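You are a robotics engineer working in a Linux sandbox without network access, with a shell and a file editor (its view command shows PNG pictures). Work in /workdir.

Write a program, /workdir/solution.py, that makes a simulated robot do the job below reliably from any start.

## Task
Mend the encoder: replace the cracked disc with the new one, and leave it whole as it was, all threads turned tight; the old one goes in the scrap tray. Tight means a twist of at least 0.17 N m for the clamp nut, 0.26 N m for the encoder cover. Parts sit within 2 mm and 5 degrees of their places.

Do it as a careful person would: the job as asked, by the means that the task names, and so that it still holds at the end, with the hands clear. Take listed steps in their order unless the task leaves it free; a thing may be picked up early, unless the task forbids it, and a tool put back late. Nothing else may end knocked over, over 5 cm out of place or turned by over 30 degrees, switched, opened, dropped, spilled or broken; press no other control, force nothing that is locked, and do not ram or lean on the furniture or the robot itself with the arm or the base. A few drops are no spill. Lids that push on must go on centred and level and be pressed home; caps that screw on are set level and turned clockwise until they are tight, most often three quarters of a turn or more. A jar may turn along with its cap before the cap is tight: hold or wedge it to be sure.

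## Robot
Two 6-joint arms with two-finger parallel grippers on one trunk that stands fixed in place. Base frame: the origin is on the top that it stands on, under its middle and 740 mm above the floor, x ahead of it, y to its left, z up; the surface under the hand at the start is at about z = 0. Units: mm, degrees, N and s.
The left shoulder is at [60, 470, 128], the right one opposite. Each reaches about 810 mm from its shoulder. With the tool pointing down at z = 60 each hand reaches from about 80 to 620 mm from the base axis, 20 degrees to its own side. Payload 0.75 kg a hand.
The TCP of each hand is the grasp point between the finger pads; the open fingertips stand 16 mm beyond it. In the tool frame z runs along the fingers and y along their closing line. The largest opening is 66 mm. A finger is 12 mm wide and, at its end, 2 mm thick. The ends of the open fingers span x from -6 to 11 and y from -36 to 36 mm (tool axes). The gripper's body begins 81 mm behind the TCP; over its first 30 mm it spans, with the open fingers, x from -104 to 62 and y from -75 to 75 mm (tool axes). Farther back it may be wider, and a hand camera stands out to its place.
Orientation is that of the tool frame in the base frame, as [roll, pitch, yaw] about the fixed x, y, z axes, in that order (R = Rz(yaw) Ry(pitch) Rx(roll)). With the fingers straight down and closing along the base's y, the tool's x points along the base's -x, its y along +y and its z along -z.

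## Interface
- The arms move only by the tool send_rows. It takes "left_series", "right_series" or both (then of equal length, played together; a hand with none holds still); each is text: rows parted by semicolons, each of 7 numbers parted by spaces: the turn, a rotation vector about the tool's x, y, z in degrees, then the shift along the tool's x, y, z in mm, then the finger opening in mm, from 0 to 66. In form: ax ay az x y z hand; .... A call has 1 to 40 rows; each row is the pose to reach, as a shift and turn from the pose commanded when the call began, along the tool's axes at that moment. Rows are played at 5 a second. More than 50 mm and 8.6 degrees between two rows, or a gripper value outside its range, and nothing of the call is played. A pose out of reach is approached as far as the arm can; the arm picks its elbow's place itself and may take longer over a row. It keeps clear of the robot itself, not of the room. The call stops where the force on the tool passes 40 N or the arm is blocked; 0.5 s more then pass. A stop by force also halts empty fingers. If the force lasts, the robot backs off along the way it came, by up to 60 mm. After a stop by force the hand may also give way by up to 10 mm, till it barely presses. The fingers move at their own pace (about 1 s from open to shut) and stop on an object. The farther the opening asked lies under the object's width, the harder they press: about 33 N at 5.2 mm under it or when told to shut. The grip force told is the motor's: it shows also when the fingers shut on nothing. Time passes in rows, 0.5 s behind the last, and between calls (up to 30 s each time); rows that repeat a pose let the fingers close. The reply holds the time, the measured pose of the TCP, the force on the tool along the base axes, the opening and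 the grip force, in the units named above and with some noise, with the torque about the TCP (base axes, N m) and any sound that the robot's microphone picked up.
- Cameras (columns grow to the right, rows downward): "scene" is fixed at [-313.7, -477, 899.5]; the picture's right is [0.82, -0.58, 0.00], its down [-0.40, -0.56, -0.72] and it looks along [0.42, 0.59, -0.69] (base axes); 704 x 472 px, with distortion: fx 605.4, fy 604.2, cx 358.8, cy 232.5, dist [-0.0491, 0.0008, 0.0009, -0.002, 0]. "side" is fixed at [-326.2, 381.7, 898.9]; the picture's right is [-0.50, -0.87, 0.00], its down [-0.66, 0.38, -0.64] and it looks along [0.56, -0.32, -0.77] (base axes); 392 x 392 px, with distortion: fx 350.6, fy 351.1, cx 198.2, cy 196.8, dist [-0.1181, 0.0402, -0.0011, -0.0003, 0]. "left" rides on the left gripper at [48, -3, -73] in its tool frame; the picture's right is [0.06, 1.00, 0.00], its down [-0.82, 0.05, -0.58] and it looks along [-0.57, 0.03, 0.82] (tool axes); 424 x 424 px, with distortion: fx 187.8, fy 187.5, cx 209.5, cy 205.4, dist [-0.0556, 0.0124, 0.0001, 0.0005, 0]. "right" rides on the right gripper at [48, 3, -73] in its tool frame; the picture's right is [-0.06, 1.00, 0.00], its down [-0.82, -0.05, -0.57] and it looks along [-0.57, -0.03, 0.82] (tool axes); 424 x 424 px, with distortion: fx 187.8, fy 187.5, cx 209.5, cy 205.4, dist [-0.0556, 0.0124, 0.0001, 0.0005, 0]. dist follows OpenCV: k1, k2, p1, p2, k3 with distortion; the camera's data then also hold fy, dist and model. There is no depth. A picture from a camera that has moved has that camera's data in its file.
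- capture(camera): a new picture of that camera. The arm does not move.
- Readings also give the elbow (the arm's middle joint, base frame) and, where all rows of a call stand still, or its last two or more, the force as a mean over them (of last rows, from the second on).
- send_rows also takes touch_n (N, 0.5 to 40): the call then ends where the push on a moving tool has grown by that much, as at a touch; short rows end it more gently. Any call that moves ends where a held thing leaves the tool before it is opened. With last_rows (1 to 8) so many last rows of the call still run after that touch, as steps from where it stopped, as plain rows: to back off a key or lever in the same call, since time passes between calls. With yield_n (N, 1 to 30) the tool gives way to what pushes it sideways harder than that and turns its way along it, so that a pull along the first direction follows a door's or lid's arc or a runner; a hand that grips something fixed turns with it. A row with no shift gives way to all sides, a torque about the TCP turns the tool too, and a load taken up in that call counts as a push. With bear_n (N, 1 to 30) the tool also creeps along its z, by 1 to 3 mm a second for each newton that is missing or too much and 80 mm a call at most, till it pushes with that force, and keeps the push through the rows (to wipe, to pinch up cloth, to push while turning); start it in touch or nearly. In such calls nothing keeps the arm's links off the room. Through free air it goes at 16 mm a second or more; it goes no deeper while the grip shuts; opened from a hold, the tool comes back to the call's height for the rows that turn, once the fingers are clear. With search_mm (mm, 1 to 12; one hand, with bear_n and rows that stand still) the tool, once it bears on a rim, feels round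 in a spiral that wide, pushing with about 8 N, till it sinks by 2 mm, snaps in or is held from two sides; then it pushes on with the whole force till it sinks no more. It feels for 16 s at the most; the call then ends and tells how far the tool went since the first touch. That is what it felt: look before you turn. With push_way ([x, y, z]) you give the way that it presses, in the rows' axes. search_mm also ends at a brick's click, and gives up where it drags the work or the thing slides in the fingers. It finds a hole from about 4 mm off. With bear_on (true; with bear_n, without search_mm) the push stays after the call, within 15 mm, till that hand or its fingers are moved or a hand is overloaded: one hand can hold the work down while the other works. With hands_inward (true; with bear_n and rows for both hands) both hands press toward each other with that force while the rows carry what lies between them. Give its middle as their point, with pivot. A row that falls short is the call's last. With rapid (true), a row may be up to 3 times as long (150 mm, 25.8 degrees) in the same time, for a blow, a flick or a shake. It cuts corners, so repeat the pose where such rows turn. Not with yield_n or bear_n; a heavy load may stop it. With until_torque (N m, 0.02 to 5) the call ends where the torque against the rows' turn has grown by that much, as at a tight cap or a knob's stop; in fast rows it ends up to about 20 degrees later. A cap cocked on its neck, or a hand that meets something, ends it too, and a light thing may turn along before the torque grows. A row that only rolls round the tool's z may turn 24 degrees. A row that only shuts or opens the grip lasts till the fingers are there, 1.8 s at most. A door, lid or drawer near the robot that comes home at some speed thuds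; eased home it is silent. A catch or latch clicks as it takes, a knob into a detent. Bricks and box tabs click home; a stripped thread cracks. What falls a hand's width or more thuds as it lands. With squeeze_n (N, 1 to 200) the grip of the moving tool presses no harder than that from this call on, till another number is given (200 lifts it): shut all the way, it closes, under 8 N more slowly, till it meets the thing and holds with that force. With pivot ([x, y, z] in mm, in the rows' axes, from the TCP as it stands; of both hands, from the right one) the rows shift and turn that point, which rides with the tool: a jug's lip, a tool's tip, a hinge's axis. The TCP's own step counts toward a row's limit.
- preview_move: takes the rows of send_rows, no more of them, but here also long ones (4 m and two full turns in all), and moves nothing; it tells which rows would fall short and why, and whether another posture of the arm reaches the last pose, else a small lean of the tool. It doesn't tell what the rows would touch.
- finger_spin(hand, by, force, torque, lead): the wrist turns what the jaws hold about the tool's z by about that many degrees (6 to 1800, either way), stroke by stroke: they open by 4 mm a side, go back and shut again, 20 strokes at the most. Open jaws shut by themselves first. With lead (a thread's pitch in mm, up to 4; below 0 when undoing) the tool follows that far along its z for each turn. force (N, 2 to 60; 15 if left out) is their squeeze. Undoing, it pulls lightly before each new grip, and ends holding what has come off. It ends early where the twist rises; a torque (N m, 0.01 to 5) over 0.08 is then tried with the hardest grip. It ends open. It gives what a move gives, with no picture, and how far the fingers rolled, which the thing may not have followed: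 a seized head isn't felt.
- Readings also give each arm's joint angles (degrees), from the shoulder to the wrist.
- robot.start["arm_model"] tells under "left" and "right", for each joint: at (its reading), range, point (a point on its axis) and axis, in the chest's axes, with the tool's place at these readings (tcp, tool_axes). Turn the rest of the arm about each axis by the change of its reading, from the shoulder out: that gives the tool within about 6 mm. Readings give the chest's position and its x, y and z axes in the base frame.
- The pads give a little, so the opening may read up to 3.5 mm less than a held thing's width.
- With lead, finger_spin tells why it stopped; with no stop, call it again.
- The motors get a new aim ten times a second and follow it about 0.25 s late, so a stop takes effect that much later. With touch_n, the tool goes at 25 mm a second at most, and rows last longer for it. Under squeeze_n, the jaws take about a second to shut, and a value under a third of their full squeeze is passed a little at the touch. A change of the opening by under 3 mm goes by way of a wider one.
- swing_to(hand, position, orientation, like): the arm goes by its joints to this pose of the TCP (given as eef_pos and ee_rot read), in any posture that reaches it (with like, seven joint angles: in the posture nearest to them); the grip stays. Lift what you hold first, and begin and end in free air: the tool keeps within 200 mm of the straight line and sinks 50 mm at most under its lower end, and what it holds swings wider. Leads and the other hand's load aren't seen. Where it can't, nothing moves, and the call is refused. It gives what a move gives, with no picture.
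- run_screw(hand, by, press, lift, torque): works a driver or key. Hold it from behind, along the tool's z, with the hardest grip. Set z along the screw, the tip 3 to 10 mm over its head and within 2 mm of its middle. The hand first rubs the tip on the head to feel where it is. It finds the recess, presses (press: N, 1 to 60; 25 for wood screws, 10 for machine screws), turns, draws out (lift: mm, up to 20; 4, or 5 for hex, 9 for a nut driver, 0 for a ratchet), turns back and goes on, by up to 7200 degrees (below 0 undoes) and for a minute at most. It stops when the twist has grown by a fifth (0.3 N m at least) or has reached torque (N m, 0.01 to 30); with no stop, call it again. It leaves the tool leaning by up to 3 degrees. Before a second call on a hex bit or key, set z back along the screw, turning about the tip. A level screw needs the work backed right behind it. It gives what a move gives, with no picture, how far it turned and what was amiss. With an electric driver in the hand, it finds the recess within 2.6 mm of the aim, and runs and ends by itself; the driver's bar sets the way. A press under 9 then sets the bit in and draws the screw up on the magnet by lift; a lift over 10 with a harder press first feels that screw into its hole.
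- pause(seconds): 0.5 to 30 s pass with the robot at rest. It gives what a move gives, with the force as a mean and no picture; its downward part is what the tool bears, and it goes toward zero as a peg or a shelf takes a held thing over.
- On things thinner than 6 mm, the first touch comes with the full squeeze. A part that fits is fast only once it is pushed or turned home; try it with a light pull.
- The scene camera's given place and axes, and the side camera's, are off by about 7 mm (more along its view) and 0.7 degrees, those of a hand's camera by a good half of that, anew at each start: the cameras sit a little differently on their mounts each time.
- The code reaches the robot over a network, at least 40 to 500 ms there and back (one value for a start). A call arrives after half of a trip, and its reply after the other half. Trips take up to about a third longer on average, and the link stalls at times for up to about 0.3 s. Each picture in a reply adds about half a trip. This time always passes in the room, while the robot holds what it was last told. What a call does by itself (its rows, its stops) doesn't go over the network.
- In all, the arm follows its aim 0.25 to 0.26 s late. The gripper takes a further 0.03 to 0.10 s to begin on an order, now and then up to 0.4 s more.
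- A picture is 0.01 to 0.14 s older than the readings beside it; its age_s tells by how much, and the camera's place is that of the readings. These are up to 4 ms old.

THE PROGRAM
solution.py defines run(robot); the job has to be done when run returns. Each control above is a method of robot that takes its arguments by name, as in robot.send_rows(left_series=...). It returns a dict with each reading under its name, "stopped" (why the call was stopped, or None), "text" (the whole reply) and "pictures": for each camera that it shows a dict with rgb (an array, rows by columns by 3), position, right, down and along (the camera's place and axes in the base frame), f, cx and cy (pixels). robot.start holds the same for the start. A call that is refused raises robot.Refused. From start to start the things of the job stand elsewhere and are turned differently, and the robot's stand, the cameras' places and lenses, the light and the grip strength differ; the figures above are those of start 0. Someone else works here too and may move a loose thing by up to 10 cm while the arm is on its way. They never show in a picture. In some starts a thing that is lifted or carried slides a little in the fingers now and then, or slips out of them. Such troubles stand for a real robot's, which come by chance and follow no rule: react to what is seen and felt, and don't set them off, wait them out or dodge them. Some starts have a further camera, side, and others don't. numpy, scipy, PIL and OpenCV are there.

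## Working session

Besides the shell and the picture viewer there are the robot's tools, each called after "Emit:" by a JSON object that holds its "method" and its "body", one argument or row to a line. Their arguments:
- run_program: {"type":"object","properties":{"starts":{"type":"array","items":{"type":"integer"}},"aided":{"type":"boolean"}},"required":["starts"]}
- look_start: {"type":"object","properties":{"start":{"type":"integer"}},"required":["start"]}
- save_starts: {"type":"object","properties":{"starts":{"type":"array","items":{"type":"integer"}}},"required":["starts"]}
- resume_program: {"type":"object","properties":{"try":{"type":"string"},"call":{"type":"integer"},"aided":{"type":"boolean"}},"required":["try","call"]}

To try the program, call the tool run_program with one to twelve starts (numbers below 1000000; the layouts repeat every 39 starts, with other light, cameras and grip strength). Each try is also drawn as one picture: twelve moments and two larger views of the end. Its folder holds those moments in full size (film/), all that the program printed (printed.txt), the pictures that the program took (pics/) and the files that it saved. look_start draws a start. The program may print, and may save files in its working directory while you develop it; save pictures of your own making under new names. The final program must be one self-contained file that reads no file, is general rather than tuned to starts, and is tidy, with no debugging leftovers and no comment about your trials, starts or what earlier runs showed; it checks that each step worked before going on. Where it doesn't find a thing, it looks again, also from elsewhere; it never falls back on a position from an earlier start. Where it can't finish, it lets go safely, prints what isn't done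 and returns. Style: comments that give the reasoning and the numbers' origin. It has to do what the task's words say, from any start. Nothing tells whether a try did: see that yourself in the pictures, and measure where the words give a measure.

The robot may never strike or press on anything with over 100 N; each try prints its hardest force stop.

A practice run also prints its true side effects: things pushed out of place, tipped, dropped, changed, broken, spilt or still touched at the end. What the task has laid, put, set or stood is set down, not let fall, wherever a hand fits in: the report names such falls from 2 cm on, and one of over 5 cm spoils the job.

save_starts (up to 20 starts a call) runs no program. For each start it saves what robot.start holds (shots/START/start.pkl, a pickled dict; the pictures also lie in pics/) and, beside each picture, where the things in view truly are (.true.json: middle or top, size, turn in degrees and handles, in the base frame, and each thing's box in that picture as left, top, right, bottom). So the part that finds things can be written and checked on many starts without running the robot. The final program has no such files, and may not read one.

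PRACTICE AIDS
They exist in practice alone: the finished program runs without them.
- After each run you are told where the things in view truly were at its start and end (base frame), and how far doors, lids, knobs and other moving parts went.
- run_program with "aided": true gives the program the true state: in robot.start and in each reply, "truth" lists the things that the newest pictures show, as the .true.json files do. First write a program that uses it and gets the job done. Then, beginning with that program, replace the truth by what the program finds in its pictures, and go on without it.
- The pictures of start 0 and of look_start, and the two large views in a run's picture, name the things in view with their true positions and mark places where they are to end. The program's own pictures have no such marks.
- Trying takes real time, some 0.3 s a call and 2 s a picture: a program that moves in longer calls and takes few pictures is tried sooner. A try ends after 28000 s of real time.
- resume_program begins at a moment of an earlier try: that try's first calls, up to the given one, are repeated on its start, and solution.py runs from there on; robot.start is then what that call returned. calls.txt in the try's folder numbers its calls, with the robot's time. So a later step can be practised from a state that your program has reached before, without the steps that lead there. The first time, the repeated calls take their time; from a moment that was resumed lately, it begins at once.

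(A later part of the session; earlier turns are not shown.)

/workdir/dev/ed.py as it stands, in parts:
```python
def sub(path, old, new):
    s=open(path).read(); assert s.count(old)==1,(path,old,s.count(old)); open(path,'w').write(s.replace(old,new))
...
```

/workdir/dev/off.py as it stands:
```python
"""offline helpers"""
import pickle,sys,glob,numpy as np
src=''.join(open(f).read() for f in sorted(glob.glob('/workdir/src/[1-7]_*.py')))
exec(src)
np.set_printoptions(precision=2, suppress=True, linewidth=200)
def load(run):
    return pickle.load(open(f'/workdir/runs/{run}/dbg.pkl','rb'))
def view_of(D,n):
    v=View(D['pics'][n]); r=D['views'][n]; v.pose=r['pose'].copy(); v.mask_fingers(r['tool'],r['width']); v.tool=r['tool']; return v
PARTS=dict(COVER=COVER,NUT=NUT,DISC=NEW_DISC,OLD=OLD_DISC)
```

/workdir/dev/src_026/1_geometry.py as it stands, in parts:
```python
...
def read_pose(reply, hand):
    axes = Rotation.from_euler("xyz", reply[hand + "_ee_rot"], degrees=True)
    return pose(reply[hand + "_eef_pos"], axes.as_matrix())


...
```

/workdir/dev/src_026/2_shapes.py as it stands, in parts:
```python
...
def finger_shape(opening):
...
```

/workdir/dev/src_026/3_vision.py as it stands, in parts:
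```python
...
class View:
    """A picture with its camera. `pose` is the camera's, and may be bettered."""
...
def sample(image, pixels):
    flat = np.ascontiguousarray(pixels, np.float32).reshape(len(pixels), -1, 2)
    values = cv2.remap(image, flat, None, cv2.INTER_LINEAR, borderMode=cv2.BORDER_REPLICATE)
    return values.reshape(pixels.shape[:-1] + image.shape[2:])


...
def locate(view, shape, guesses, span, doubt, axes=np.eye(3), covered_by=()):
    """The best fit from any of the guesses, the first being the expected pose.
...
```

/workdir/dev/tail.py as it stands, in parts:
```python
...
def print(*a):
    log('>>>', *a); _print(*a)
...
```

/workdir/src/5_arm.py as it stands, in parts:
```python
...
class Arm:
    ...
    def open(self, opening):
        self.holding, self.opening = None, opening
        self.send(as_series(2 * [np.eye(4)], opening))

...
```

```bash
cd /workdir; cat runs/029_start30/log.txt | head -60 | cut -c1-220; cat dev/show.py
```

```text
=== get_ready (call 0)
   truth new disc [133.0, 244.0, 8.0] tilt 0 yaw -52.0
   truth encoder cover [175.0, 140.0, 82.0] tilt 0 yaw -90.0
   truth disc carrier [207.0, 288.0, 11.0] tilt 0 yaw -111.0
c1 t1.1 g/get_ready/park_right_arm n1 [] {'seconds': 0.5} [359.8, 378.3, 308.1] q6 16.8 F [1.0, -0.6, 0.8] Mz -0.01 w 65.9 0.0  
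c2 t4.1 move/go/send n12 [-0.313 -1.083 45.462 174.526 -34.254 17.071 66.000]  [185.7, 344.3, 294.2] q6 0.4 F [1.5, -1.3, 2.6] Mz 0.03 w 65.9 0.0  
      move miss [ 2.23 -0.    0.8 ] tilt 0.40 within 6.0
c3 t5.5 find_mount/open/send n2 [0.000 0.000 0.000 0.000 0.000 0.000 40.000]  [185.3, 344.2, 294.3] q6 0.4 F [2.9, -1.7, 2.9] Mz -0.01 w 40.0 0.1  
   fit p1 find_mount FING m=0.69 at [-8.25 -3.73  0.11] d [-8.25 -3.73  0.11] rot [ 0.27 -0.08 -0.11] tilt 0.3
c5 t7.3 find_mount/open/send n2 [0.000 0.000 0.000 0.000 0.000 0.000 66.000]  [185.2, 344.3, 294.1] q6 0.3 F [1.8, -1.2, 1.7] Mz 0.04 w 65.9 0.0  
   fit p2 find_mount FING m=0.69 at [-8.63 -4.52  4.41] d [-8.63 -4.52  4.41] rot [ 0.25 -0.07 -0.09] tilt 0.3
c7 t10.9 move/go/send n14 [0.295 0.159 55.569 74.131 -149.938 -2.390 66.000]  [26.0, 292.4, 294.1] q6 0.1 F [1.5, -0.5, 0.9] Mz -0.08 w 65.9 0.1  
      move miss [-0.81 -2.64  0.9 ] tilt 0.86 within 6.0
c8 t12.3 find_mount/open/send n2 [0.000 0.000 0.000 0.000 0.000 0.000 40.000]  [25.8, 292.9, 294.1] q6 0.1 F [-0.9, 0.4, -0.2] Mz 0.0 w 40.0 0.0  
   fit p3 find_mount FING m=0.60 at [-8.43 -0.46  0.27] d [-8.43 -0.46  0.27] rot [ 0.25 -0.1  -0.1 ] tilt 0.3
c10 t14.1 find_mount/open/send n2 [0.000 0.000 0.000 0.000 0.000 0.000 66.000]  [25.9, 292.8, 294.1] q6 0.1 F [1.1, -0.1, 0.6] Mz -0.02 w 65.9 0.2  
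   fit p4 find_mount FING m=0.58 at [-8.7   0.34  4.75] d [-8.7   0.34  4.75] rot [ 0.14  0.05 -0.02] tilt 0.2
   truth scrap tray [215.0, -90.0, 12.0] tilt 0 yaw -90.0
c12 t17.3 move/go/send n11 [0.770 0.088 -21.879 -117.530 116.507 1.992 66.000]  [115.7, 156.2, 289.1] q6 0.0 F [-0.8, 4.0, -4.1] Mz -0.05 w 65.9 0.1  
      move miss [1.3  0.36 5.9 ] tilt 1.20 within 6.0
c13 t18.7 find_mount/open/send n2 [0.000 0.000 0.000 0.000 0.000 0.000 40.000]  [115.8, 155.4, 289.3] q6 0.0 F [0.2, 3.7, -2.1] Mz -0.02 w 40.0 0.0  
   fit p5 find_mount FING m=0.70 at [-8.1  -3.78  3.11] d [-8.1  -3.78  3.11] rot [ 0.27 -0.12 -0.13] tilt 0.3
c15 t20.2 find_mount/open/send n2 [0.000 0.000 0.000 0.000 0.000 0.000 66.000]  [116.3, 155.4, 289.4] q6 0.1 F [-0.2, 3.8, -2.9] Mz -0.08 w 65.9 0.0  
   fit p6 find_mount FING m=0.59 at [-8.66 -4.55  4.37] d [-8.66 -4.55  4.37] rot [ 0.27 -0.14 -0.12] tilt 0.3
c17 t23.0 move/go/send n9 [0.172 -0.728 -7.434 -117.232 60.698 -4.822 66.000]  [197.2, 51.4, 290.9] q6 -0.2 F [-2.5, 8.4, -4.6] Mz -0.02 w 65.9 0.0  
      move miss [-0.51  1.13  4.1 ] tilt 0.81 within 6.0
c18 t24.4 find_mount/open/send n2 [0.000 0.000 0.000 0.000 0.000 0.000 40.000]  [197.5, 50.9, 291.0] q6 -0.2 F [-2.6, 7.2, -4.5] Mz 0.03 w 40.0 0.1  
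   fit p7 find_mount FING m=0.70 at [-8.27 -3.74  0.11] d [-8.27 -3.74  0.11] rot [ 0.27 -0.13 -0.11] tilt 0.3
c20 t26.1 find_mount/open/send n2 [0.000 0.000 0.000 0.000 0.000 0.000 66.000]  [198.6, 50.6, 291.2] q6 -0.2 F [-0.6, 1.9, -0.2] Mz 0.01 w 65.9 0.1  
   fit p8 find_mount FING m=0.65 at [-8.65 -4.55  4.4 ] d [-8.65 -4.55  4.4 ] rot [ 0.25 -0.1  -0.12] tilt 0.3
>>> Mishap: the hand camera doesn't show the fingers.
=== back_off (call 21)
c22 t27.5 back_off/open/send n2 [0.000 0.000 0.000 0.000 0.000 0.000 66.000]  [198.2, 50.4, 291.2] q6 -0.2 F [-1.8, 2.5, -3.1] Mz 0.03 w 65.9 0.0  
=== get_ready (call 22)
c23 t28.6 g/get_ready/park_right_arm n1 [] {'seconds': 0.5} [198.1, 50.3, 291.2] q6 -0.2 F [-1.0, 3.0, -1.5] Mz 0.02 w 65.9 0.0  
c24 t32.6 move/go/send n17 [-0.148 -0.479 -27.712 283.825 79.520 0.830 66.000]  [187.3, 343.8, 293.9] q6 0.1 F [2.3, -3.1, 2.6] Mz 0.04 w 65.9 0.1  
      move miss [0.75 0.78 1.1 ] tilt 0.57 within 6.0
c25 t34.0 find_mount/open/send n2 [0.000 0.000 0.000 0.000 0.000 0.000 40.000]  [186.9, 344.2, 293.9] q6 0.1 F [1.5, -2.9, 2.1] Mz 0.03 w 40.0 0.0  
   fit p9 find_mount FING m=0.68 at [-8.07 -3.77  2.86] d [-8.07 -3.77  2.86] rot [ 0.27 -0.1  -0.12] tilt 0.3
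c27 t36.0 find_mount/open/send n2 [0.000 0.000 0.000 0.000 0.000 0.000 66.000]  [186.9, 344.4, 293.4] q6 0.1 F [1.3, -1.6, 2.1] Mz 0.01 w 65.9 0.1  
   fit p10 find_mount FING m=0.68 at [-8.64 -4.54  4.35] d [-8.64 -4.54  4.35] rot [ 0.27 -0.1  -0.12] tilt 0.3
c29 t40.0 move/go/send n15 [-0.313 0.571 56.232 76.302 -148.859 -1.255 66.000]  [28.2, 291.5, 293.2] q6 0.1 F [0.7, -1.4, -1.3] Mz -0.02 w 65.9 0.1  
      move miss [-1.31 -0.32  1.8 ] tilt 0.71 within 6.0
c30 t41.4 find_mount/open/send n2 [0.000 0.000 0.000 0.000 0.000 0.000 40.000]  [28.2, 291.1, 293.2] q6 0.1 F [-0.3, -0.9, -0.3] Mz -0.04 w 40.0 0.0  
   fit p11 find_mount FING m=0.63 at [-8.27 -3.74  0.11] d [-8.27 -3.74  0.11] rot [ 0.26 -0.13 -0.1 ] tilt 0.3
c32 t43.2 find_mount/open/send n2 [0.000 0.000 0.000 0.000 0.000 0.000 66.000]  [27.7, 291.4, 293.4] q6 0.3 F [1.9, -0.1, -2.1] Mz -0.1 w 65.9 0.1  
   fit p12 find_mount FING m=0.61 at [-8.73  0.31  4.82] d [-8.73  0.31  4.82] rot [ 0.14  0.04 -0.03] tilt 0.2
c34 t46.4 move/go/send n11 [0.656 0.128 -20.406 -119.122 112.505 1.535 66.000]  [115.1, 156.9, 290.4] q6 -0.1 F [-2.3, 4.9, -2.9] Mz 0.03 w 65.9 0.0  
      move miss [ 2.09 -0.11  4.6 ] tilt 0.95 within 6.0
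c35 t47.8 find_mount/open/send n2 [0.000 0.000 0.000 0.000 0.000 0.000 40.000]  [115.2, 156.7, 290.6] q6 -0.1 F [-1.1, 3.3, -2.8] Mz 0.08 w 40.0 0.1  
   fit p13 find_mount FING m=0.70 at [-8.1  -3.78  3.13] d [-8.1  -3.78  3.13] rot [ 0.26 -0.16 -0.13] tilt 0.3
c37 t49.5 find_mount/open/send n2 [0.000 0.000 0.000 0.000 0.000 0.000 66.000]  [115.9, 156.7, 291.5] q6 -0.1 F [-1.2, 5.2, -4.1] Mz 0.0 w 65.9 0.1  
   fit p14 find_mount FING m=0.61 at [-8.65 -4.53  4.43] d [-8.65 -4.53  4.43] rot [ 0.27 -0.14 -0.08] tilt 0.3
c39 t52.2 move/go/send n9 [-0.203 -0.882 -8.680 -116.973 63.169 -5.710 66.000]  [198.0, 50.6, 295.3] q6 0.0 F [-2.5, 7.0, -5.0] Mz -0.04 w 65.9 0.0  
      move miss [-1.52  1.64 -0.3 ] tilt 0.10 within 6.0
c40 t53.6 find_mount/open/send n2 [0.000 0.000 0.000 0.000 0.000 0.000 40.000]  [198.1, 50.7, 295.4] q6 0.0 F [-1.9, 7.7, -5.7] Mz -0.09 w 40.0 0.0  
   fit p15 find_mount FING m=0.70 at [-8.27 -3.73  0.13] d [-8.27 -3.73  0.13] rot [ 0.25 -0.14 -0.1 ] tilt 0.3
c42 t55.4 find_mount/open/send n2 [0.000 0.000 0.000 0.000 0.000 0.000 66.000]  [198.2, 50.4, 295.2] q6 0.0 F [-2.4, 8.1, -5.4] Mz -0.1 w 65.9 0.0  
   fit p16 find_mount FING m=0.66 at [-8.65 -4.54  4.4 ] d [-8.65 -4.54  4.4 ] rot [ 0.25 -0.12 -0.11] tilt 0.3
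>>> Mishap: the hand camera doesn't show the fingers.
"""show.py RUN [-z zoom] [-b box] pics... : overlays of the fits"""
import sys,pickle,numpy as np,cv2,argparse
ap=argparse.ArgumentParser(); ap.add_argument('items',nargs='+'); ap.add_argument('-z',type=float,default=1.2); ap.add_argument('-b',type=int,default=0); ap.add_argument('-c',type=int,default=3); ap.add_argument('-n',action='store_true'); ap.add_argument('-f',default='')
a=ap.parse_args(); ims=[]
for it in a.items:
    if '_' in it: run=it; D=pickle.load(open(f'/workdir/runs/{run}/dbg.pkl','rb')); continue
    n=int(it); rgb=np.asarray(D['pics'][n]['rgb']).astype(np.uint8); im=cv2.resize(rgb,None,fx=a.z,fy=a.z,interpolation=cv2.INTER_CUBIC)
    fits=[f for f in D['fits'] if f['pic']==n and a.f in f['name']]; lab=f'{run} p{n}'
    for k,f in enumerate(fits):
        col=[(0,255,0),(255,0,255),(0,255,255),(255,255,0)][k%4]; lab+=f" {f['name']}{f['match']:.2f}"
        if not a.n:
            for p in f['px']: cv2.circle(im,tuple(np.round(((p+.5)*a.z-.5)*4).astype(int).tolist()),4,col,-1,cv2.LINE_AA,2)
    if a.b:
        c=fits[-1]['px'].mean(0) if fits and len(fits[-1]['px']) else np.array([212,212]); c=np.clip(c,a.b/2,424-a.b/2); x,y=((c-a.b/2)*a.z).astype(int); im=im[y:y+int(a.b*a.z),x:x+int(a.b*a.z)].copy()
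    cv2.putText(im,lab[:70],(3,14),0,0.45,(0,0,0),3); cv2.putText(im,lab[:70],(3,14),0,0.45,(255,255,0),1); ims.append(im)
h=max(i.shape[0] for i in ims); w=max(i.shape[1] for i in ims); c=min(a.c,len(ims))
W=np.zeros((h*((len(ims)+c-1)//c),w*c,3),np.uint8)
for k,i in enumerate(ims): W[k//c*h:k//c*h+i.shape[0],k%c*w:k%c*w+i.shape[1]]=i
cv2.imwrite('/tmp/m.png',W[...,::-1])
```

```bash
cd /workdir; grep -h "FING" runs/02[6-9]_start*/log.txt | cut -c1-150 | head -90
```

```text
   fit p1 find_mount FING m=0.97 at [-1.78  4.03  4.53] d [-1.78  4.03  4.53] rot [ 0.28 -0.27 -0.04] tilt 0.4
   fit p2 find_mount FING m=0.88 at [-1.75  4.07  4.58] d [-1.75  4.07  4.58] rot [ 0.34 -0.31  0.06] tilt 0.5
   fit p1 find_mount FING m=0.96 at [ 1.03  1.22 -1.7 ] d [ 1.03  1.22 -1.7 ] rot [ 0.4  -0.21  0.05] tilt 0.4
   fit p2 find_mount FING m=0.85 at [ 1.03  1.23 -1.66] d [ 1.03  1.23 -1.66] rot [ 0.36 -0.3   0.01] tilt 0.5
   fit p1 find_mount FING m=0.94 at [ 2.51  3.53 -2.62] d [ 2.51  3.53 -2.62] rot [ 0.11 -0.36 -0.04] tilt 0.4
   fit p2 find_mount FING m=0.82 at [ 2.59  3.57 -2.71] d [ 2.59  3.57 -2.71] rot [ 0.08 -0.38 -0.03] tilt 0.4
   fit p1 find_mount FING m=0.93 at [-1.2   0.07  4.51] d [-1.2   0.07  4.51] rot [ 0.14 -0.16  0.1 ] tilt 0.2
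   fit p2 find_mount FING m=0.92 at [-1.22  0.14  4.58] d [-1.22  0.14  4.58] rot [ 0.14 -0.28  0.27] tilt 0.3
   fit p1 find_mount FING m=0.93 at [ 10.32   1.17 -10.5 ] d [ 10.32   1.17 -10.5 ] rot [ 0.3  -0.19  0.14] tilt 0.4
   fit p2 find_mount FING m=0.95 at [ 10.32   1.19 -10.5 ] d [ 10.32   1.19 -10.5 ] rot [ 0.27 -0.2   0.11] tilt 0.3
   fit p1 find_mount FING m=0.98 at [ 3.64 -1.14 -1.87] d [ 3.64 -1.14 -1.87] rot [ 0.16 -0.09 -0.11] tilt 0.2
   fit p2 find_mount FING m=0.98 at [ 3.74 -1.11 -2.1 ] d [ 3.74 -1.11 -2.1 ] rot [ 0.13 -0.07 -0.2 ] tilt 0.1
   fit p1 find_mount FING m=0.95 at [ 1.36 -0.94  1.77] d [ 1.36 -0.94  1.77] rot [ 0.21 -0.15  0.33] tilt 0.3
   fit p2 find_mount FING m=0.75 at [ 1.33 -1.13  1.32] d [ 1.33 -1.13  1.32] rot [ 0.13 -0.2  -0.03] tilt 0.2
   fit p1 find_mount FING m=0.95 at [ 6.06 -4.52 -3.18] d [ 6.06 -4.52 -3.18] rot [0.29 0.   0.45] tilt 0.3
   fit p2 find_mount FING m=0.94 at [ 5.91 -4.51 -2.81] d [ 5.91 -4.51 -2.81] rot [ 0.31 -0.14  0.41] tilt 0.3
   fit p1 find_mount FING m=0.98 at [ 3.64 -1.14 -1.87] d [ 3.64 -1.14 -1.87] rot [ 0.16 -0.09 -0.11] tilt 0.2
   fit p2 find_mount FING m=0.98 at [ 3.74 -1.11 -2.1 ] d [ 3.74 -1.11 -2.1 ] rot [ 0.13 -0.07 -0.2 ] tilt 0.1
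   fit p1 find_mount FING m=0.97 at [-1.73  1.94  1.35] d [-1.73  1.94  1.35] rot [-0.07 -0.25  0.25] tilt 0.3
   fit p2 find_mount FING m=0.97 at [-1.67  1.94  1.26] d [-1.67  1.94  1.26] rot [ 0.02 -0.36  0.3 ] tilt 0.4
   fit p1 find_mount FING m=0.95 at [ 0.96  3.11 -4.8 ] d [ 0.96  3.11 -4.8 ] rot [-0.22 -0.36  0.55] tilt 0.4
   fit p2 find_mount FING m=0.88 at [ 1.16  3.12 -5.14] d [ 1.16  3.12 -5.14] rot [-0.26 -0.43  0.57] tilt 0.5
   fit p1 find_mount FING m=0.96 at [-0.44  1.17  1.71] d [-0.44  1.17  1.71] rot [ 0.24 -0.24  0.01] tilt 0.3
   fit p2 find_mount FING m=0.90 at [-0.5   1.21  1.93] d [-0.5   1.21  1.93] rot [ 0.2  -0.25 -0.06] tilt 0.3
   fit p1 find_mount FING m=0.97 at [ 1.25 -2.91  1.01] d [ 1.25 -2.91  1.01] rot [ 0.34 -0.22  0.22] tilt 0.4
   fit p2 find_mount FING m=0.95 at [ 1.21 -2.88  1.17] d [ 1.21 -2.88  1.17] rot [ 0.39 -0.23  0.34] tilt 0.4
   fit p1 find_mount FING m=0.92 at [ 2.43 -4.46  0.43] d [ 2.43 -4.46  0.43] rot [ 0.37 -0.27  0.14] tilt 0.5
   fit p2 find_mount FING m=0.91 at [ 2.32 -4.48  0.78] d [ 2.32 -4.48  0.78] rot [ 0.35 -0.43  0.17] tilt 0.6
   fit p1 find_mount FING m=0.95 at [-1.3   1.46  7.62] d [-1.3   1.46  7.62] rot [ 0.33 -0.25 -0.05] tilt 0.4
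   fit p2 find_mount FING m=0.82 at [-1.02  1.4   7.  ] d [-1.02  1.4   7.  ] rot [ 0.43 -0.27 -0.07] tilt 0.5
   fit p1 find_mount FING m=0.95 at [ 1.44  2.57 -1.61] d [ 1.44  2.57 -1.61] rot [ 0.51 -0.41 -0.16] tilt 0.7
   fit p2 find_mount FING m=0.85 at [ 1.48  2.57 -1.64] d [ 1.48  2.57 -1.64] rot [ 0.54 -0.44 -0.17] tilt 0.7
   fit p1 find_mount FING m=0.91 at [ 5.35 -2.46 -1.99] d [ 5.35 -2.46 -1.99] rot [ 0.48 -0.21  0.  ] tilt 0.5
   fit p2 find_mount FING m=0.90 at [ 5.22 -2.42 -1.51] d [ 5.22 -2.42 -1.51] rot [ 0.45 -0.31  0.06] tilt 0.5
   fit p1 find_mount FING m=0.96 at [-4.24  1.77  4.82] d [-4.24  1.77  4.82] rot [-0.14 -0.17  0.47] tilt 0.2
   fit p2 find_mount FING m=0.97 at [-4.23  1.81  4.85] d [-4.23  1.81  4.85] rot [-0.06 -0.28  0.62] tilt 0.3
   fit p1 find_mount FING m=0.92 at [ 0.47 -3.39  3.14] d [ 0.47 -3.39  3.14] rot [ 0.33 -0.12  0.03] tilt 0.3
   fit p2 find_mount FING m=0.85 at [ 0.43 -3.36  3.47] d [ 0.43 -3.36  3.47] rot [ 0.35 -0.31  0.12] tilt 0.5
   fit p1 find_mount FING m=0.97 at [ 1.37  3.74 -2.74] d [ 1.37  3.74 -2.74] rot [ 0.43 -0.07  0.29] tilt 0.4
   fit p2 find_mount FING m=0.95 at [ 1.32  3.78 -2.47] d [ 1.32  3.78 -2.47] rot [ 0.37 -0.04  0.37] tilt 0.4
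   fit p1 find_mount FING m=0.94 at [ 0.23 -0.5   2.79] d [ 0.23 -0.5   2.79] rot [-0.03 -0.28  0.13] tilt 0.3
   fit p2 find_mount FING m=0.86 at [ 0.2  -0.45  2.99] d [ 0.2  -0.45  2.99] rot [-0.06 -0.29  0.1 ] tilt 0.3
   fit p1 find_mount FING m=0.69 at [-8.25 -3.73  0.11] d [-8.25 -3.73  0.11] rot [ 0.27 -0.08 -0.11] tilt 0.3
   fit p2 find_mount FING m=0.69 at [-8.63 -4.52  4.41] d [-8.63 -4.52  4.41] rot [ 0.25 -0.07 -0.09] tilt 0.3
   fit p3 find_mount FING m=0.60 at [-8.43 -0.46  0.27] d [-8.43 -0.46  0.27] rot [ 0.25 -0.1  -0.1 ] tilt 0.3
   fit p4 find_mount FING m=0.58 at [-8.7   0.34  4.75] d [-8.7   0.34  4.75] rot [ 0.14  0.05 -0.02] tilt 0.2
   fit p5 find_mount FING m=0.70 at [-8.1  -3.78  3.11] d [-8.1  -3.78  3.11] rot [ 0.27 -0.12 -0.13] tilt 0.3
   fit p6 find_mount FING m=0.59 at [-8.66 -4.55  4.37] d [-8.66 -4.55  4.37] rot [ 0.27 -0.14 -0.12] tilt 0.3
   fit p7 find_mount FING m=0.70 at [-8.27 -3.74  0.11] d [-8.27 -3.74  0.11] rot [ 0.27 -0.13 -0.11] tilt 0.3
   fit p8 find_mount FING m=0.65 at [-8.65 -4.55  4.4 ] d [-8.65 -4.55  4.4 ] rot [ 0.25 -0.1  -0.12] tilt 0.3
   fit p9 find_mount FING m=0.68 at [-8.07 -3.77  2.86] d [-8.07 -3.77  2.86] rot [ 0.27 -0.1  -0.12] tilt 0.3
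   fit p10 find_mount FING m=0.68 at [-8.64 -4.54  4.35] d [-8.64 -4.54  4.35] rot [ 0.27 -0.1  -0.12] tilt 0.3
   fit p11 find_mount FING m=0.63 at [-8.27 -3.74  0.11] d [-8.27 -3.74  0.11] rot [ 0.26 -0.13 -0.1 ] tilt 0.3
   fit p12 find_mount FING m=0.61 at [-8.73  0.31  4.82] d [-8.73  0.31  4.82] rot [ 0.14  0.04 -0.03] tilt 0.2
   fit p13 find_mount FING m=0.70 at [-8.1  -3.78  3.13] d [-8.1  -3.78  3.13] rot [ 0.26 -0.16 -0.13] tilt 0.3
   fit p14 find_mount FING m=0.61 at [-8.65 -4.53  4.43] d [-8.65 -4.53  4.43] rot [ 0.27 -0.14 -0.08] tilt 0.3
   fit p15 find_mount FING m=0.70 at [-8.27 -3.73  0.13] d [-8.27 -3.73  0.13] rot [ 0.25 -0.14 -0.1 ] tilt 0.3
   fit p16 find_mount FING m=0.66 at [-8.65 -4.54  4.4 ] d [-8.65 -4.54  4.4 ] rot [ 0.25 -0.12 -0.11] tilt 0.3
   fit p17 find_mount FING m=0.70 at [-8.27 -3.73  0.08] d [-8.27 -3.73  0.08] rot [ 0.25 -0.08 -0.1 ] tilt 0.3
   fit p18 find_mount FING m=0.69 at [-8.65 -4.53  4.37] d [-8.65 -4.53  4.37] rot [ 0.27 -0.1  -0.1 ] tilt 0.3
   fit p19 find_mount FING m=0.63 at [-8.28 -3.73  0.14] d [-8.28 -3.73  0.14] rot [ 0.26 -0.13 -0.1 ] tilt 0.3
   fit p20 find_mount FING m=0.60 at [-11.65  -1.29  10.44] d [-11.65  -1.29  10.44] rot [0.11 0.19 0.32] tilt 0.2
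   fit p21 find_mount FING m=0.69 at [-8.09 -3.78  3.09] d [-8.09 -3.78  3.09] rot [ 0.27 -0.15 -0.13] tilt 0.3
   fit p22 find_mount FING m=0.61 at [-8.66 -4.55  4.37] d [-8.66 -4.55  4.37] rot [ 0.27 -0.13 -0.13] tilt 0.3
   fit p23 find_mount FING m=0.70 at [-8.28 -3.73  0.14] d [-8.28 -3.73  0.14] rot [ 0.24 -0.14 -0.1 ] tilt 0.3
   fit p24 find_mount FING m=0.62 at [-8.65 -4.54  4.41] d [-8.65 -4.54  4.41] rot [ 0.25 -0.1  -0.11] tilt 0.3
   fit p25 find_mount FING m=0.67 at [-8.07 -3.76  2.95] d [-8.07 -3.76  2.95] rot [ 0.25 -0.13 -0.1 ] tilt 0.3
   fit p26 find_mount FING m=0.68 at [-8.63 -4.53  4.37] d [-8.63 -4.53  4.37] rot [ 0.25 -0.08 -0.11] tilt 0.3
   fit p27 find_mount FING m=0.64 at [-8.26 -3.74  0.08] d [-8.26 -3.74  0.08] rot [ 0.26 -0.12 -0.1 ] tilt 0.3
   fit p28 find_mount FING m=0.59 at [-8.71  0.32  4.78] d [-8.71  0.32  4.78] rot [ 0.15  0.04 -0.03] tilt 0.2
   fit p29 find_mount FING m=0.69 at [-8.08 -3.78  3.11] d [-8.08 -3.78  3.11] rot [ 0.25 -0.18 -0.12] tilt 0.3
   fit p30 find_mount FING m=0.61 at [-8.65 -4.56  4.36] d [-8.65 -4.56  4.36] rot [ 0.27 -0.14 -0.13] tilt 0.3
   fit p31 find_mount FING m=0.70 at [-8.29 -3.73  0.18] d [-8.29 -3.73  0.18] rot [ 0.27 -0.12 -0.11] tilt 0.3
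   fit p32 find_mount FING m=0.64 at [-8.65 -4.54  4.43] d [-8.65 -4.54  4.43] rot [ 0.27 -0.1  -0.12] tilt 0.3
   fit p33 find_mount FING m=0.68 at [-8.07 -3.76  2.93] d [-8.07 -3.76  2.93] rot [ 0.27 -0.13 -0.1 ] tilt 0.3
   fit p34 find_mount FING m=0.68 at [-8.64 -4.53  4.39] d [-8.64 -4.53  4.39] rot [ 0.26 -0.09 -0.11] tilt 0.3
   fit p35 find_mount FING m=0.66 at [-8.29 -3.73  0.18] d [-8.29 -3.73  0.18] rot [ 0.27 -0.12 -0.11] tilt 0.3
   fit p36 find_mount FING m=0.59 at [-11.73  -1.35  10.61] d [-11.73  -1.35  10.61] rot [0.11 0.18 0.32] tilt 0.2
   fit p37 find_mount FING m=0.70 at [-8.08 -3.78  3.12] d [-8.08 -3.78  3.12] rot [ 0.28 -0.13 -0.1 ] tilt 0.3
   fit p38 find_mount FING m=0.57 at [-8.65 -4.56  4.32] d [-8.65 -4.56  4.32] rot [ 0.26 -0.12 -0.12] tilt 0.3
   fit p39 find_mount FING m=0.70 at [-8.28 -3.73  0.16] d [-8.28 -3.73  0.16] rot [ 0.26 -0.13 -0.1 ] tilt 0.3
   fit p40 find_mount FING m=0.63 at [-8.65 -4.55  4.41] d [-8.65 -4.55  4.41] rot [ 0.26 -0.13 -0.12] tilt 0.3
   fit p41 find_mount FING m=0.68 at [-8.09 -3.75  3.01] d [-8.09 -3.75  3.01] rot [ 0.26 -0.13 -0.07] tilt 0.3
   fit p42 find_mount FING m=0.69 at [-8.65 -4.53  4.38] d [-8.65 -4.53  4.38] rot [ 0.26 -0.09 -0.11] tilt 0.3
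   fit p43 find_mount FING m=0.63 at [-8.26 -3.74  0.09] d [-8.26 -3.74  0.09] rot [ 0.26 -0.13 -0.1 ] tilt 0.3
   fit p44 find_mount FING m=0.58 at [-8.71  0.31  4.84] d [-8.71  0.31  4.84] rot [ 0.15  0.04 -0.06] tilt 0.2
   fit p45 find_mount FING m=0.69 at [-8.1  -3.78  3.14] d [-8.1  -3.78  3.14] rot [ 0.28 -0.17 -0.11] tilt 0.3
   fit p46 find_mount FING m=0.57 at [-8.66 -4.55  4.36] d [-8.66 -4.55  4.36] rot [ 0.27 -0.13 -0.14] tilt 0.3
   fit p47 find_mount FING m=0.70 at [-8.3  -3.73  0.2 ] d [-8.3  -3.73  0.2 ] rot [ 0.26 -0.12 -0.11] tilt 0.3
   fit p48 find_mount FING m=0.62 at [-8.64 -4.55  4.39] d [-8.64 -4.55  4.39] rot [ 0.26 -0.1  -0.12] tilt 0.3
```

```bash
cd /workdir; cat > dev/mount2.py <<'EOF'
exec(open('dev/off.py').read())
import time
for r in sorted(glob.glob('runs/02[689]_start*')):
    r=r.split('/')[1]
    try: D=load(r)
    except Exception as e: continue
    st=D['start']; told=inv(read_pose(st,'left'))@View(st['pictures']['left']).pose
    out=[]
    t=time.time()
    for n,w in (1,40),(2,65.9):
        v=View(D['pics'][n]); v.pose=told
        f,m=locate(v,finger_shape(w),[np.eye(4)],(11,11,30),(4,4,9,.4,.4,.4),told[:3,:3])
        out.append(f'{m:.2f} {f[:3,3]} cam {f[:3,3]@told[:3,:3]}')
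    print(r,*out,round(time.time()-t,1))
EOF
python dev/mount2.py
```

```text
Traceback (most recent call last):
  File "/workdir/dev/mount2.py", line 12, in <module>
    f,m=locate(v,finger_shape(w),[np.eye(4)],(11,11,30),(4,4,9,.4,.4,.4),told[:3,:3])
        ~~~~~~^^^^^^^^^^^^^^^^^^^^^^^^^^^^^^^^^^^^^^^^^^^^^^^^^^^^^^^^^^^^^^^^^^^^^^^
  File "<string>", line 416, in locate
  File "<string>", line 416, in <genexpr>
  File "<string>", line 353, in scan
  File "<string>", line 321, in sample_layers
  File "<string>", line 311, in sample
cv2.error: OpenCV(4.12.0) /io/opencv/modules/imgproc/src/imgwarp.cpp:1713: error: (-215:Assertion failed) dst.cols < SHRT_MAX && dst.rows < SHRT_MAX && src.cols < SHRT_MAX && src.rows < SHRT_MAX in function 'remap'
```

```bash
cd /workdir; sed -i 's/\[np.eye(4)\],(11,11,30)/[shift(*far*told[:3,2]) for far in (0,-20,20)],(11,11,10)/' dev/mount2.py; python dev/mount2.py
```

```text
Traceback (most recent call last):
  File "/workdir/dev/mount2.py", line 12, in <module>
    f,m=locate(v,finger_shape(w),[shift(*far*told[:3,2]) for far in (0,-20,20)],(11,11,10),(4,4,9,.4,.4,.4),told[:3,:3])
        ~~~~~~^^^^^^^^^^^^^^^^^^^^^^^^^^^^^^^^^^^^^^^^^^^^^^^^^^^^^^^^^^^^^^^^^^^^^^^^^^^^^^^^^^^^^^^^^^^^^^^^^^^^^^^^^^
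  File "<string>", line 416, in locate
  File "<string>", line 416, in <genexpr>
  File "<string>", line 353, in scan
  File "<string>", line 321, in sample_layers
  File "<string>", line 311, in sample
cv2.error: OpenCV(4.12.0) /io/opencv/modules/imgproc/src/imgwarp.cpp:1713: error: (-215:Assertion failed) dst.cols < SHRT_MAX && dst.rows < SHRT_MAX && src.cols < SHRT_MAX && src.rows < SHRT_MAX in function 'remap'
```

```bash
cd /workdir; sed -i 's/(11,11,10)/(9,9,10)/' dev/mount2.py; python dev/mount2.py
```

```text
026_start10 0.97 [-1.79  4.03  4.54] cam [ 3.92 -0.95  4.88] 0.89 [-1.68  4.06  4.43] cam [ 3.95 -0.97  4.73] 0.7
026_start11 0.96 [ 1.03  1.22 -1.7 ] cam [ 1.28  0.2  -1.94] 0.83 [ 1.1   1.22 -1.81] cam [ 1.29  0.21 -2.07] 0.6
026_start12 0.94 [ 2.51  3.53 -2.63] cam [ 3.67 -0.36 -3.47] 0.81 [ 2.66  3.55 -2.87] cam [ 3.71 -0.34 -3.75] 0.6
026_start15 0.94 [-1.2   0.07  4.53] cam [-0.   -1.62  4.4 ] 0.92 [-1.22  0.14  4.59] cam [ 0.07 -1.63  4.47] 0.6
026_start16 0.93 [ 10.33   1.17 -10.52] cam [  1.78  -2.31 -14.5 ] 0.95 [ 10.37   1.18 -10.65] cam [  1.79  -2.27 -14.63] 0.6
026_start17 0.98 [ 3.65 -1.14 -1.88] cam [-0.92 -1.95 -3.67] 0.98 [ 3.74 -1.11 -2.1 ] cam [-0.88 -1.9  -3.91] 0.6
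026_start18 0.95 [ 1.36 -0.94  1.78] cam [-0.86 -2.18  0.64] 0.75 [ 1.39 -1.14  1.14] cam [-1.06 -1.85  0.1 ] 0.6
026_start3 0.95 [ 6.06 -4.52 -3.21] cam [-4.14 -3.33 -6.26] 0.94 [ 6.03 -4.5  -3.1 ] cam [-4.13 -3.36 -6.15] 0.6
028_start17 0.98 [ 3.65 -1.14 -1.88] cam [-0.92 -1.95 -3.67] 0.98 [ 3.74 -1.11 -2.11] cam [-0.88 -1.9  -3.91] 0.6
028_start19 0.97 [-1.74  1.93  1.36] cam [1.82 0.73 2.18] 0.97 [-1.67  1.94  1.26] cam [1.83 0.73 2.06] 0.6
028_start20 0.95 [ 1.07  3.09 -5.06] cam [ 3.14  2.18 -4.65] 0.88 [ 1.22  3.11 -5.29] cam [ 3.17  2.19 -4.92] 0.6
028_start21 0.95 [-0.55  1.19  1.96] cam [ 1.15 -0.62  1.96] 0.90 [-0.37  1.19  1.62] cam [ 1.17 -0.57  1.57] 0.6
028_start22 0.97 [ 1.25 -2.91  1.01] cam [-2.83 -1.75  0.01] 0.95 [ 1.28 -2.88  1.01] cam [-2.8  -1.77 -0.01] 0.5
028_start23 0.93 [ 2.43 -4.46  0.41] cam [-4.31 -2.45 -1.2 ] 0.91 [ 2.38 -4.48  0.63] cam [-4.33 -2.53 -1.  ] 0.6
028_start24 0.95 [-1.07  1.45  7.06] cam [ 1.38 -3.12  6.44] 0.82 [-1.02  1.4   7.03] cam [ 1.34 -3.14  6.38] 0.5
028_start25 0.96 [ 1.44  2.57 -1.61] cam [ 2.65 -0.11 -2.06] 0.84 [ 1.55  2.56 -1.8 ] cam [ 2.65 -0.09 -2.27] 0.6
028_start26 0.92 [ 5.25 -2.46 -1.76] cam [-2.15 -3.39 -4.54] 0.90 [ 5.34 -2.42 -1.83] cam [-2.1  -3.42 -4.65] 0.6
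028_start27 0.96 [-4.37  1.78  5.12] cam [1.52 0.71 6.76] 0.97 [-4.23  1.81  4.86] cam [1.56 0.75 6.47] 0.6
028_start28 0.92 [ 0.47 -3.39  3.14] cam [-3.36 -2.35  2.19] 0.85 [ 0.56 -3.37  3.15] cam [-3.33 -2.44  2.14] 0.6
028_start29 0.96 [ 1.37  3.73 -2.75] cam [ 3.81  0.65 -2.91] 0.95 [ 1.46  3.76 -2.78] cam [ 3.84  0.6  -2.98] 0.6
029_start2 0.94 [ 0.23 -0.5   2.79] cam [-0.48 -1.82  2.14] 0.85 [ 0.34 -0.47  2.63] cam [-0.45 -1.81  1.94] 0.6Traceback (most recent call last):
  File "/workdir/dev/mount2.py", line 12, in <module>
    f,m=locate(v,finger_shape(w),[shift(*far*told[:3,2]) for far in (0,-20,20)],(9,9,10),(4,4,9,.4,.4,.4),told[:3,:3])
        ~~~~~~^^^^^^^^^^^^^^^^^^^^^^^^^^^^^^^^^^^^^^^^^^^^^^^^^^^^^^^^^^^^^^^^^^^^^^^^^^^^^^^^^^^^^^^^^^^^^^^^^^^^^^^^
  File "<string>", line 416, in locate
  File "<string>", line 416, in <genexpr>
  File "<string>", line 353, in scan
  File "<string>", line 321, in sample_layers
  File "<string>", line 311, in sample
cv2.error: OpenCV(4.12.0) /io/opencv/modules/imgproc/src/imgwarp.cpp:1713: error: (-215:Assertion failed) dst.cols < SHRT_MAX && dst.rows < SHRT_MAX && src.cols < SHRT_MAX && src.rows < SHRT_MAX in function 'remap'
```

```bash
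cd /workdir; cat dev/ed.py; cat > /tmp/e.py <<'EOF'
exec(open('dev/ed.py').read())
sub(v,'''    flat = np.ascontiguousarray(pixels, np.float32).reshape(len(pixels), -1, 2)
    values = cv2.remap(image, flat, None, cv2.INTER_LINEAR, borderMode=cv2.BORDER_REPLICATE)
    return values.reshape(pixels.shape[:-1] + image.shape[2:])
''','''    """The image at an array of pixels, which OpenCV takes in rows of limited length."""
    count = pixels.size // 2
    rows = np.resize(np.float32(pixels), (count // 256 + 1, 256, 2))
    values = cv2.remap(image, rows, None, cv2.INTER_LINEAR, borderMode=cv2.BORDER_REPLICATE)
    return values.reshape(-1, *image.shape[2:])[:count].reshape(pixels.shape[:-1] + image.shape[2:])
''')
EOF
python /tmp/e.py; sed -i 's/(9,9,10)/(11,11,10)/' dev/mount2.py; python dev/mount2.py | tail -13
```

```text
def sub(path, old, new):
    s=open(path).read(); assert s.count(old)==1,(path,old,s.count(old)); open(path,'w').write(s.replace(old,new))
def between(path, a, b, new):
    s=open(path).read(); i=s.index(a); j=s.index(b,i); open(path,'w').write(s[:i]+new+s[j:])
g='src/1_geometry.py'; h='src/2_shapes.py'; v='src/3_vision.py'; t='src/4_table.py'; a='src/5_arm.py'; c='src/6_scene.py'; j='src/7_job.py'
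028_start29 0.96 [ 1.37  3.73 -2.75] cam [ 3.81  0.65 -2.91] 0.95 [ 1.46  3.76 -2.78] cam [ 3.84  0.6  -2.98] 0.8
029_start2 0.94 [ 0.23 -0.5   2.79] cam [-0.48 -1.82  2.14] 0.85 [ 0.34 -0.47  2.63] cam [-0.45 -1.81  1.94] 0.8
029_start30 0.95 [-12.84  -2.1   13.25] cam [-2.85  2.76 18.14] 0.98 [-12.68  -2.08  13.14] cam [-2.82  2.69 17.96] 1.4
029_start31 0.95 [ 4.15 -2.39 -2.75] cam [-2.14 -1.92 -4.72] 0.92 [ 4.29 -2.33 -2.95] cam [-2.07 -1.91 -4.96] 0.8
029_start32 0.98 [ 3.76 -1.06 -1.84] cam [-0.82 -2.07 -3.7 ] 0.95 [ 3.8  -1.04 -1.89] cam [-0.81 -2.07 -3.77] 0.8
029_start33 0.95 [ 1.78 -0.61  0.89] cam [-0.51 -2.   -0.32] 0.81 [ 1.92 -0.68  0.38] cam [-0.57 -1.82 -0.82] 0.9
029_start34 0.94 [ 3.69 -2.43 -0.65] cam [-2.21 -2.76 -2.73] 0.97 [ 3.8  -2.43 -0.87] cam [-2.2  -2.72 -2.97] 0.8
029_start35 0.98 [ 0.78 -3.14  5.08] cam [-3.08 -3.72  3.6 ] 0.91 [ 0.85 -3.21  4.87] cam [-3.14 -3.66  3.38] 0.9
029_start36 0.95 [ 1.76 -0.01  2.75] cam [ 0.1  -3.02  1.24] 0.95 [1.87 0.04 2.55] cam [ 0.16 -2.99  1.01] 0.8
029_start37 0.92 [ 1.67  0.18 -1.73] cam [ 0.28 -0.36 -2.37] 0.92 [ 1.65  0.16 -1.6 ] cam [ 0.26 -0.42 -2.25] 0.9
029_start38 0.95 [-1.09  3.37 -3.12] cam [ 3.29  2.85 -1.81] 0.80 [-0.99  3.37 -3.39] cam [ 3.3   2.93 -2.09] 0.9
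029_start4 0.95 [-2.23 -3.69  0.16] cam [-3.81  1.54  1.28] 0.89 [-2.12 -3.66 -0.06] cam [-3.78  1.59  1.03] 0.9
029_start5 0.95 [ 1.63 -0.82 -4.12] cam [-0.72  1.   -4.34] 0.85 [ 1.66 -0.8  -4.15] cam [-0.7   0.99 -4.38] 0.9
```

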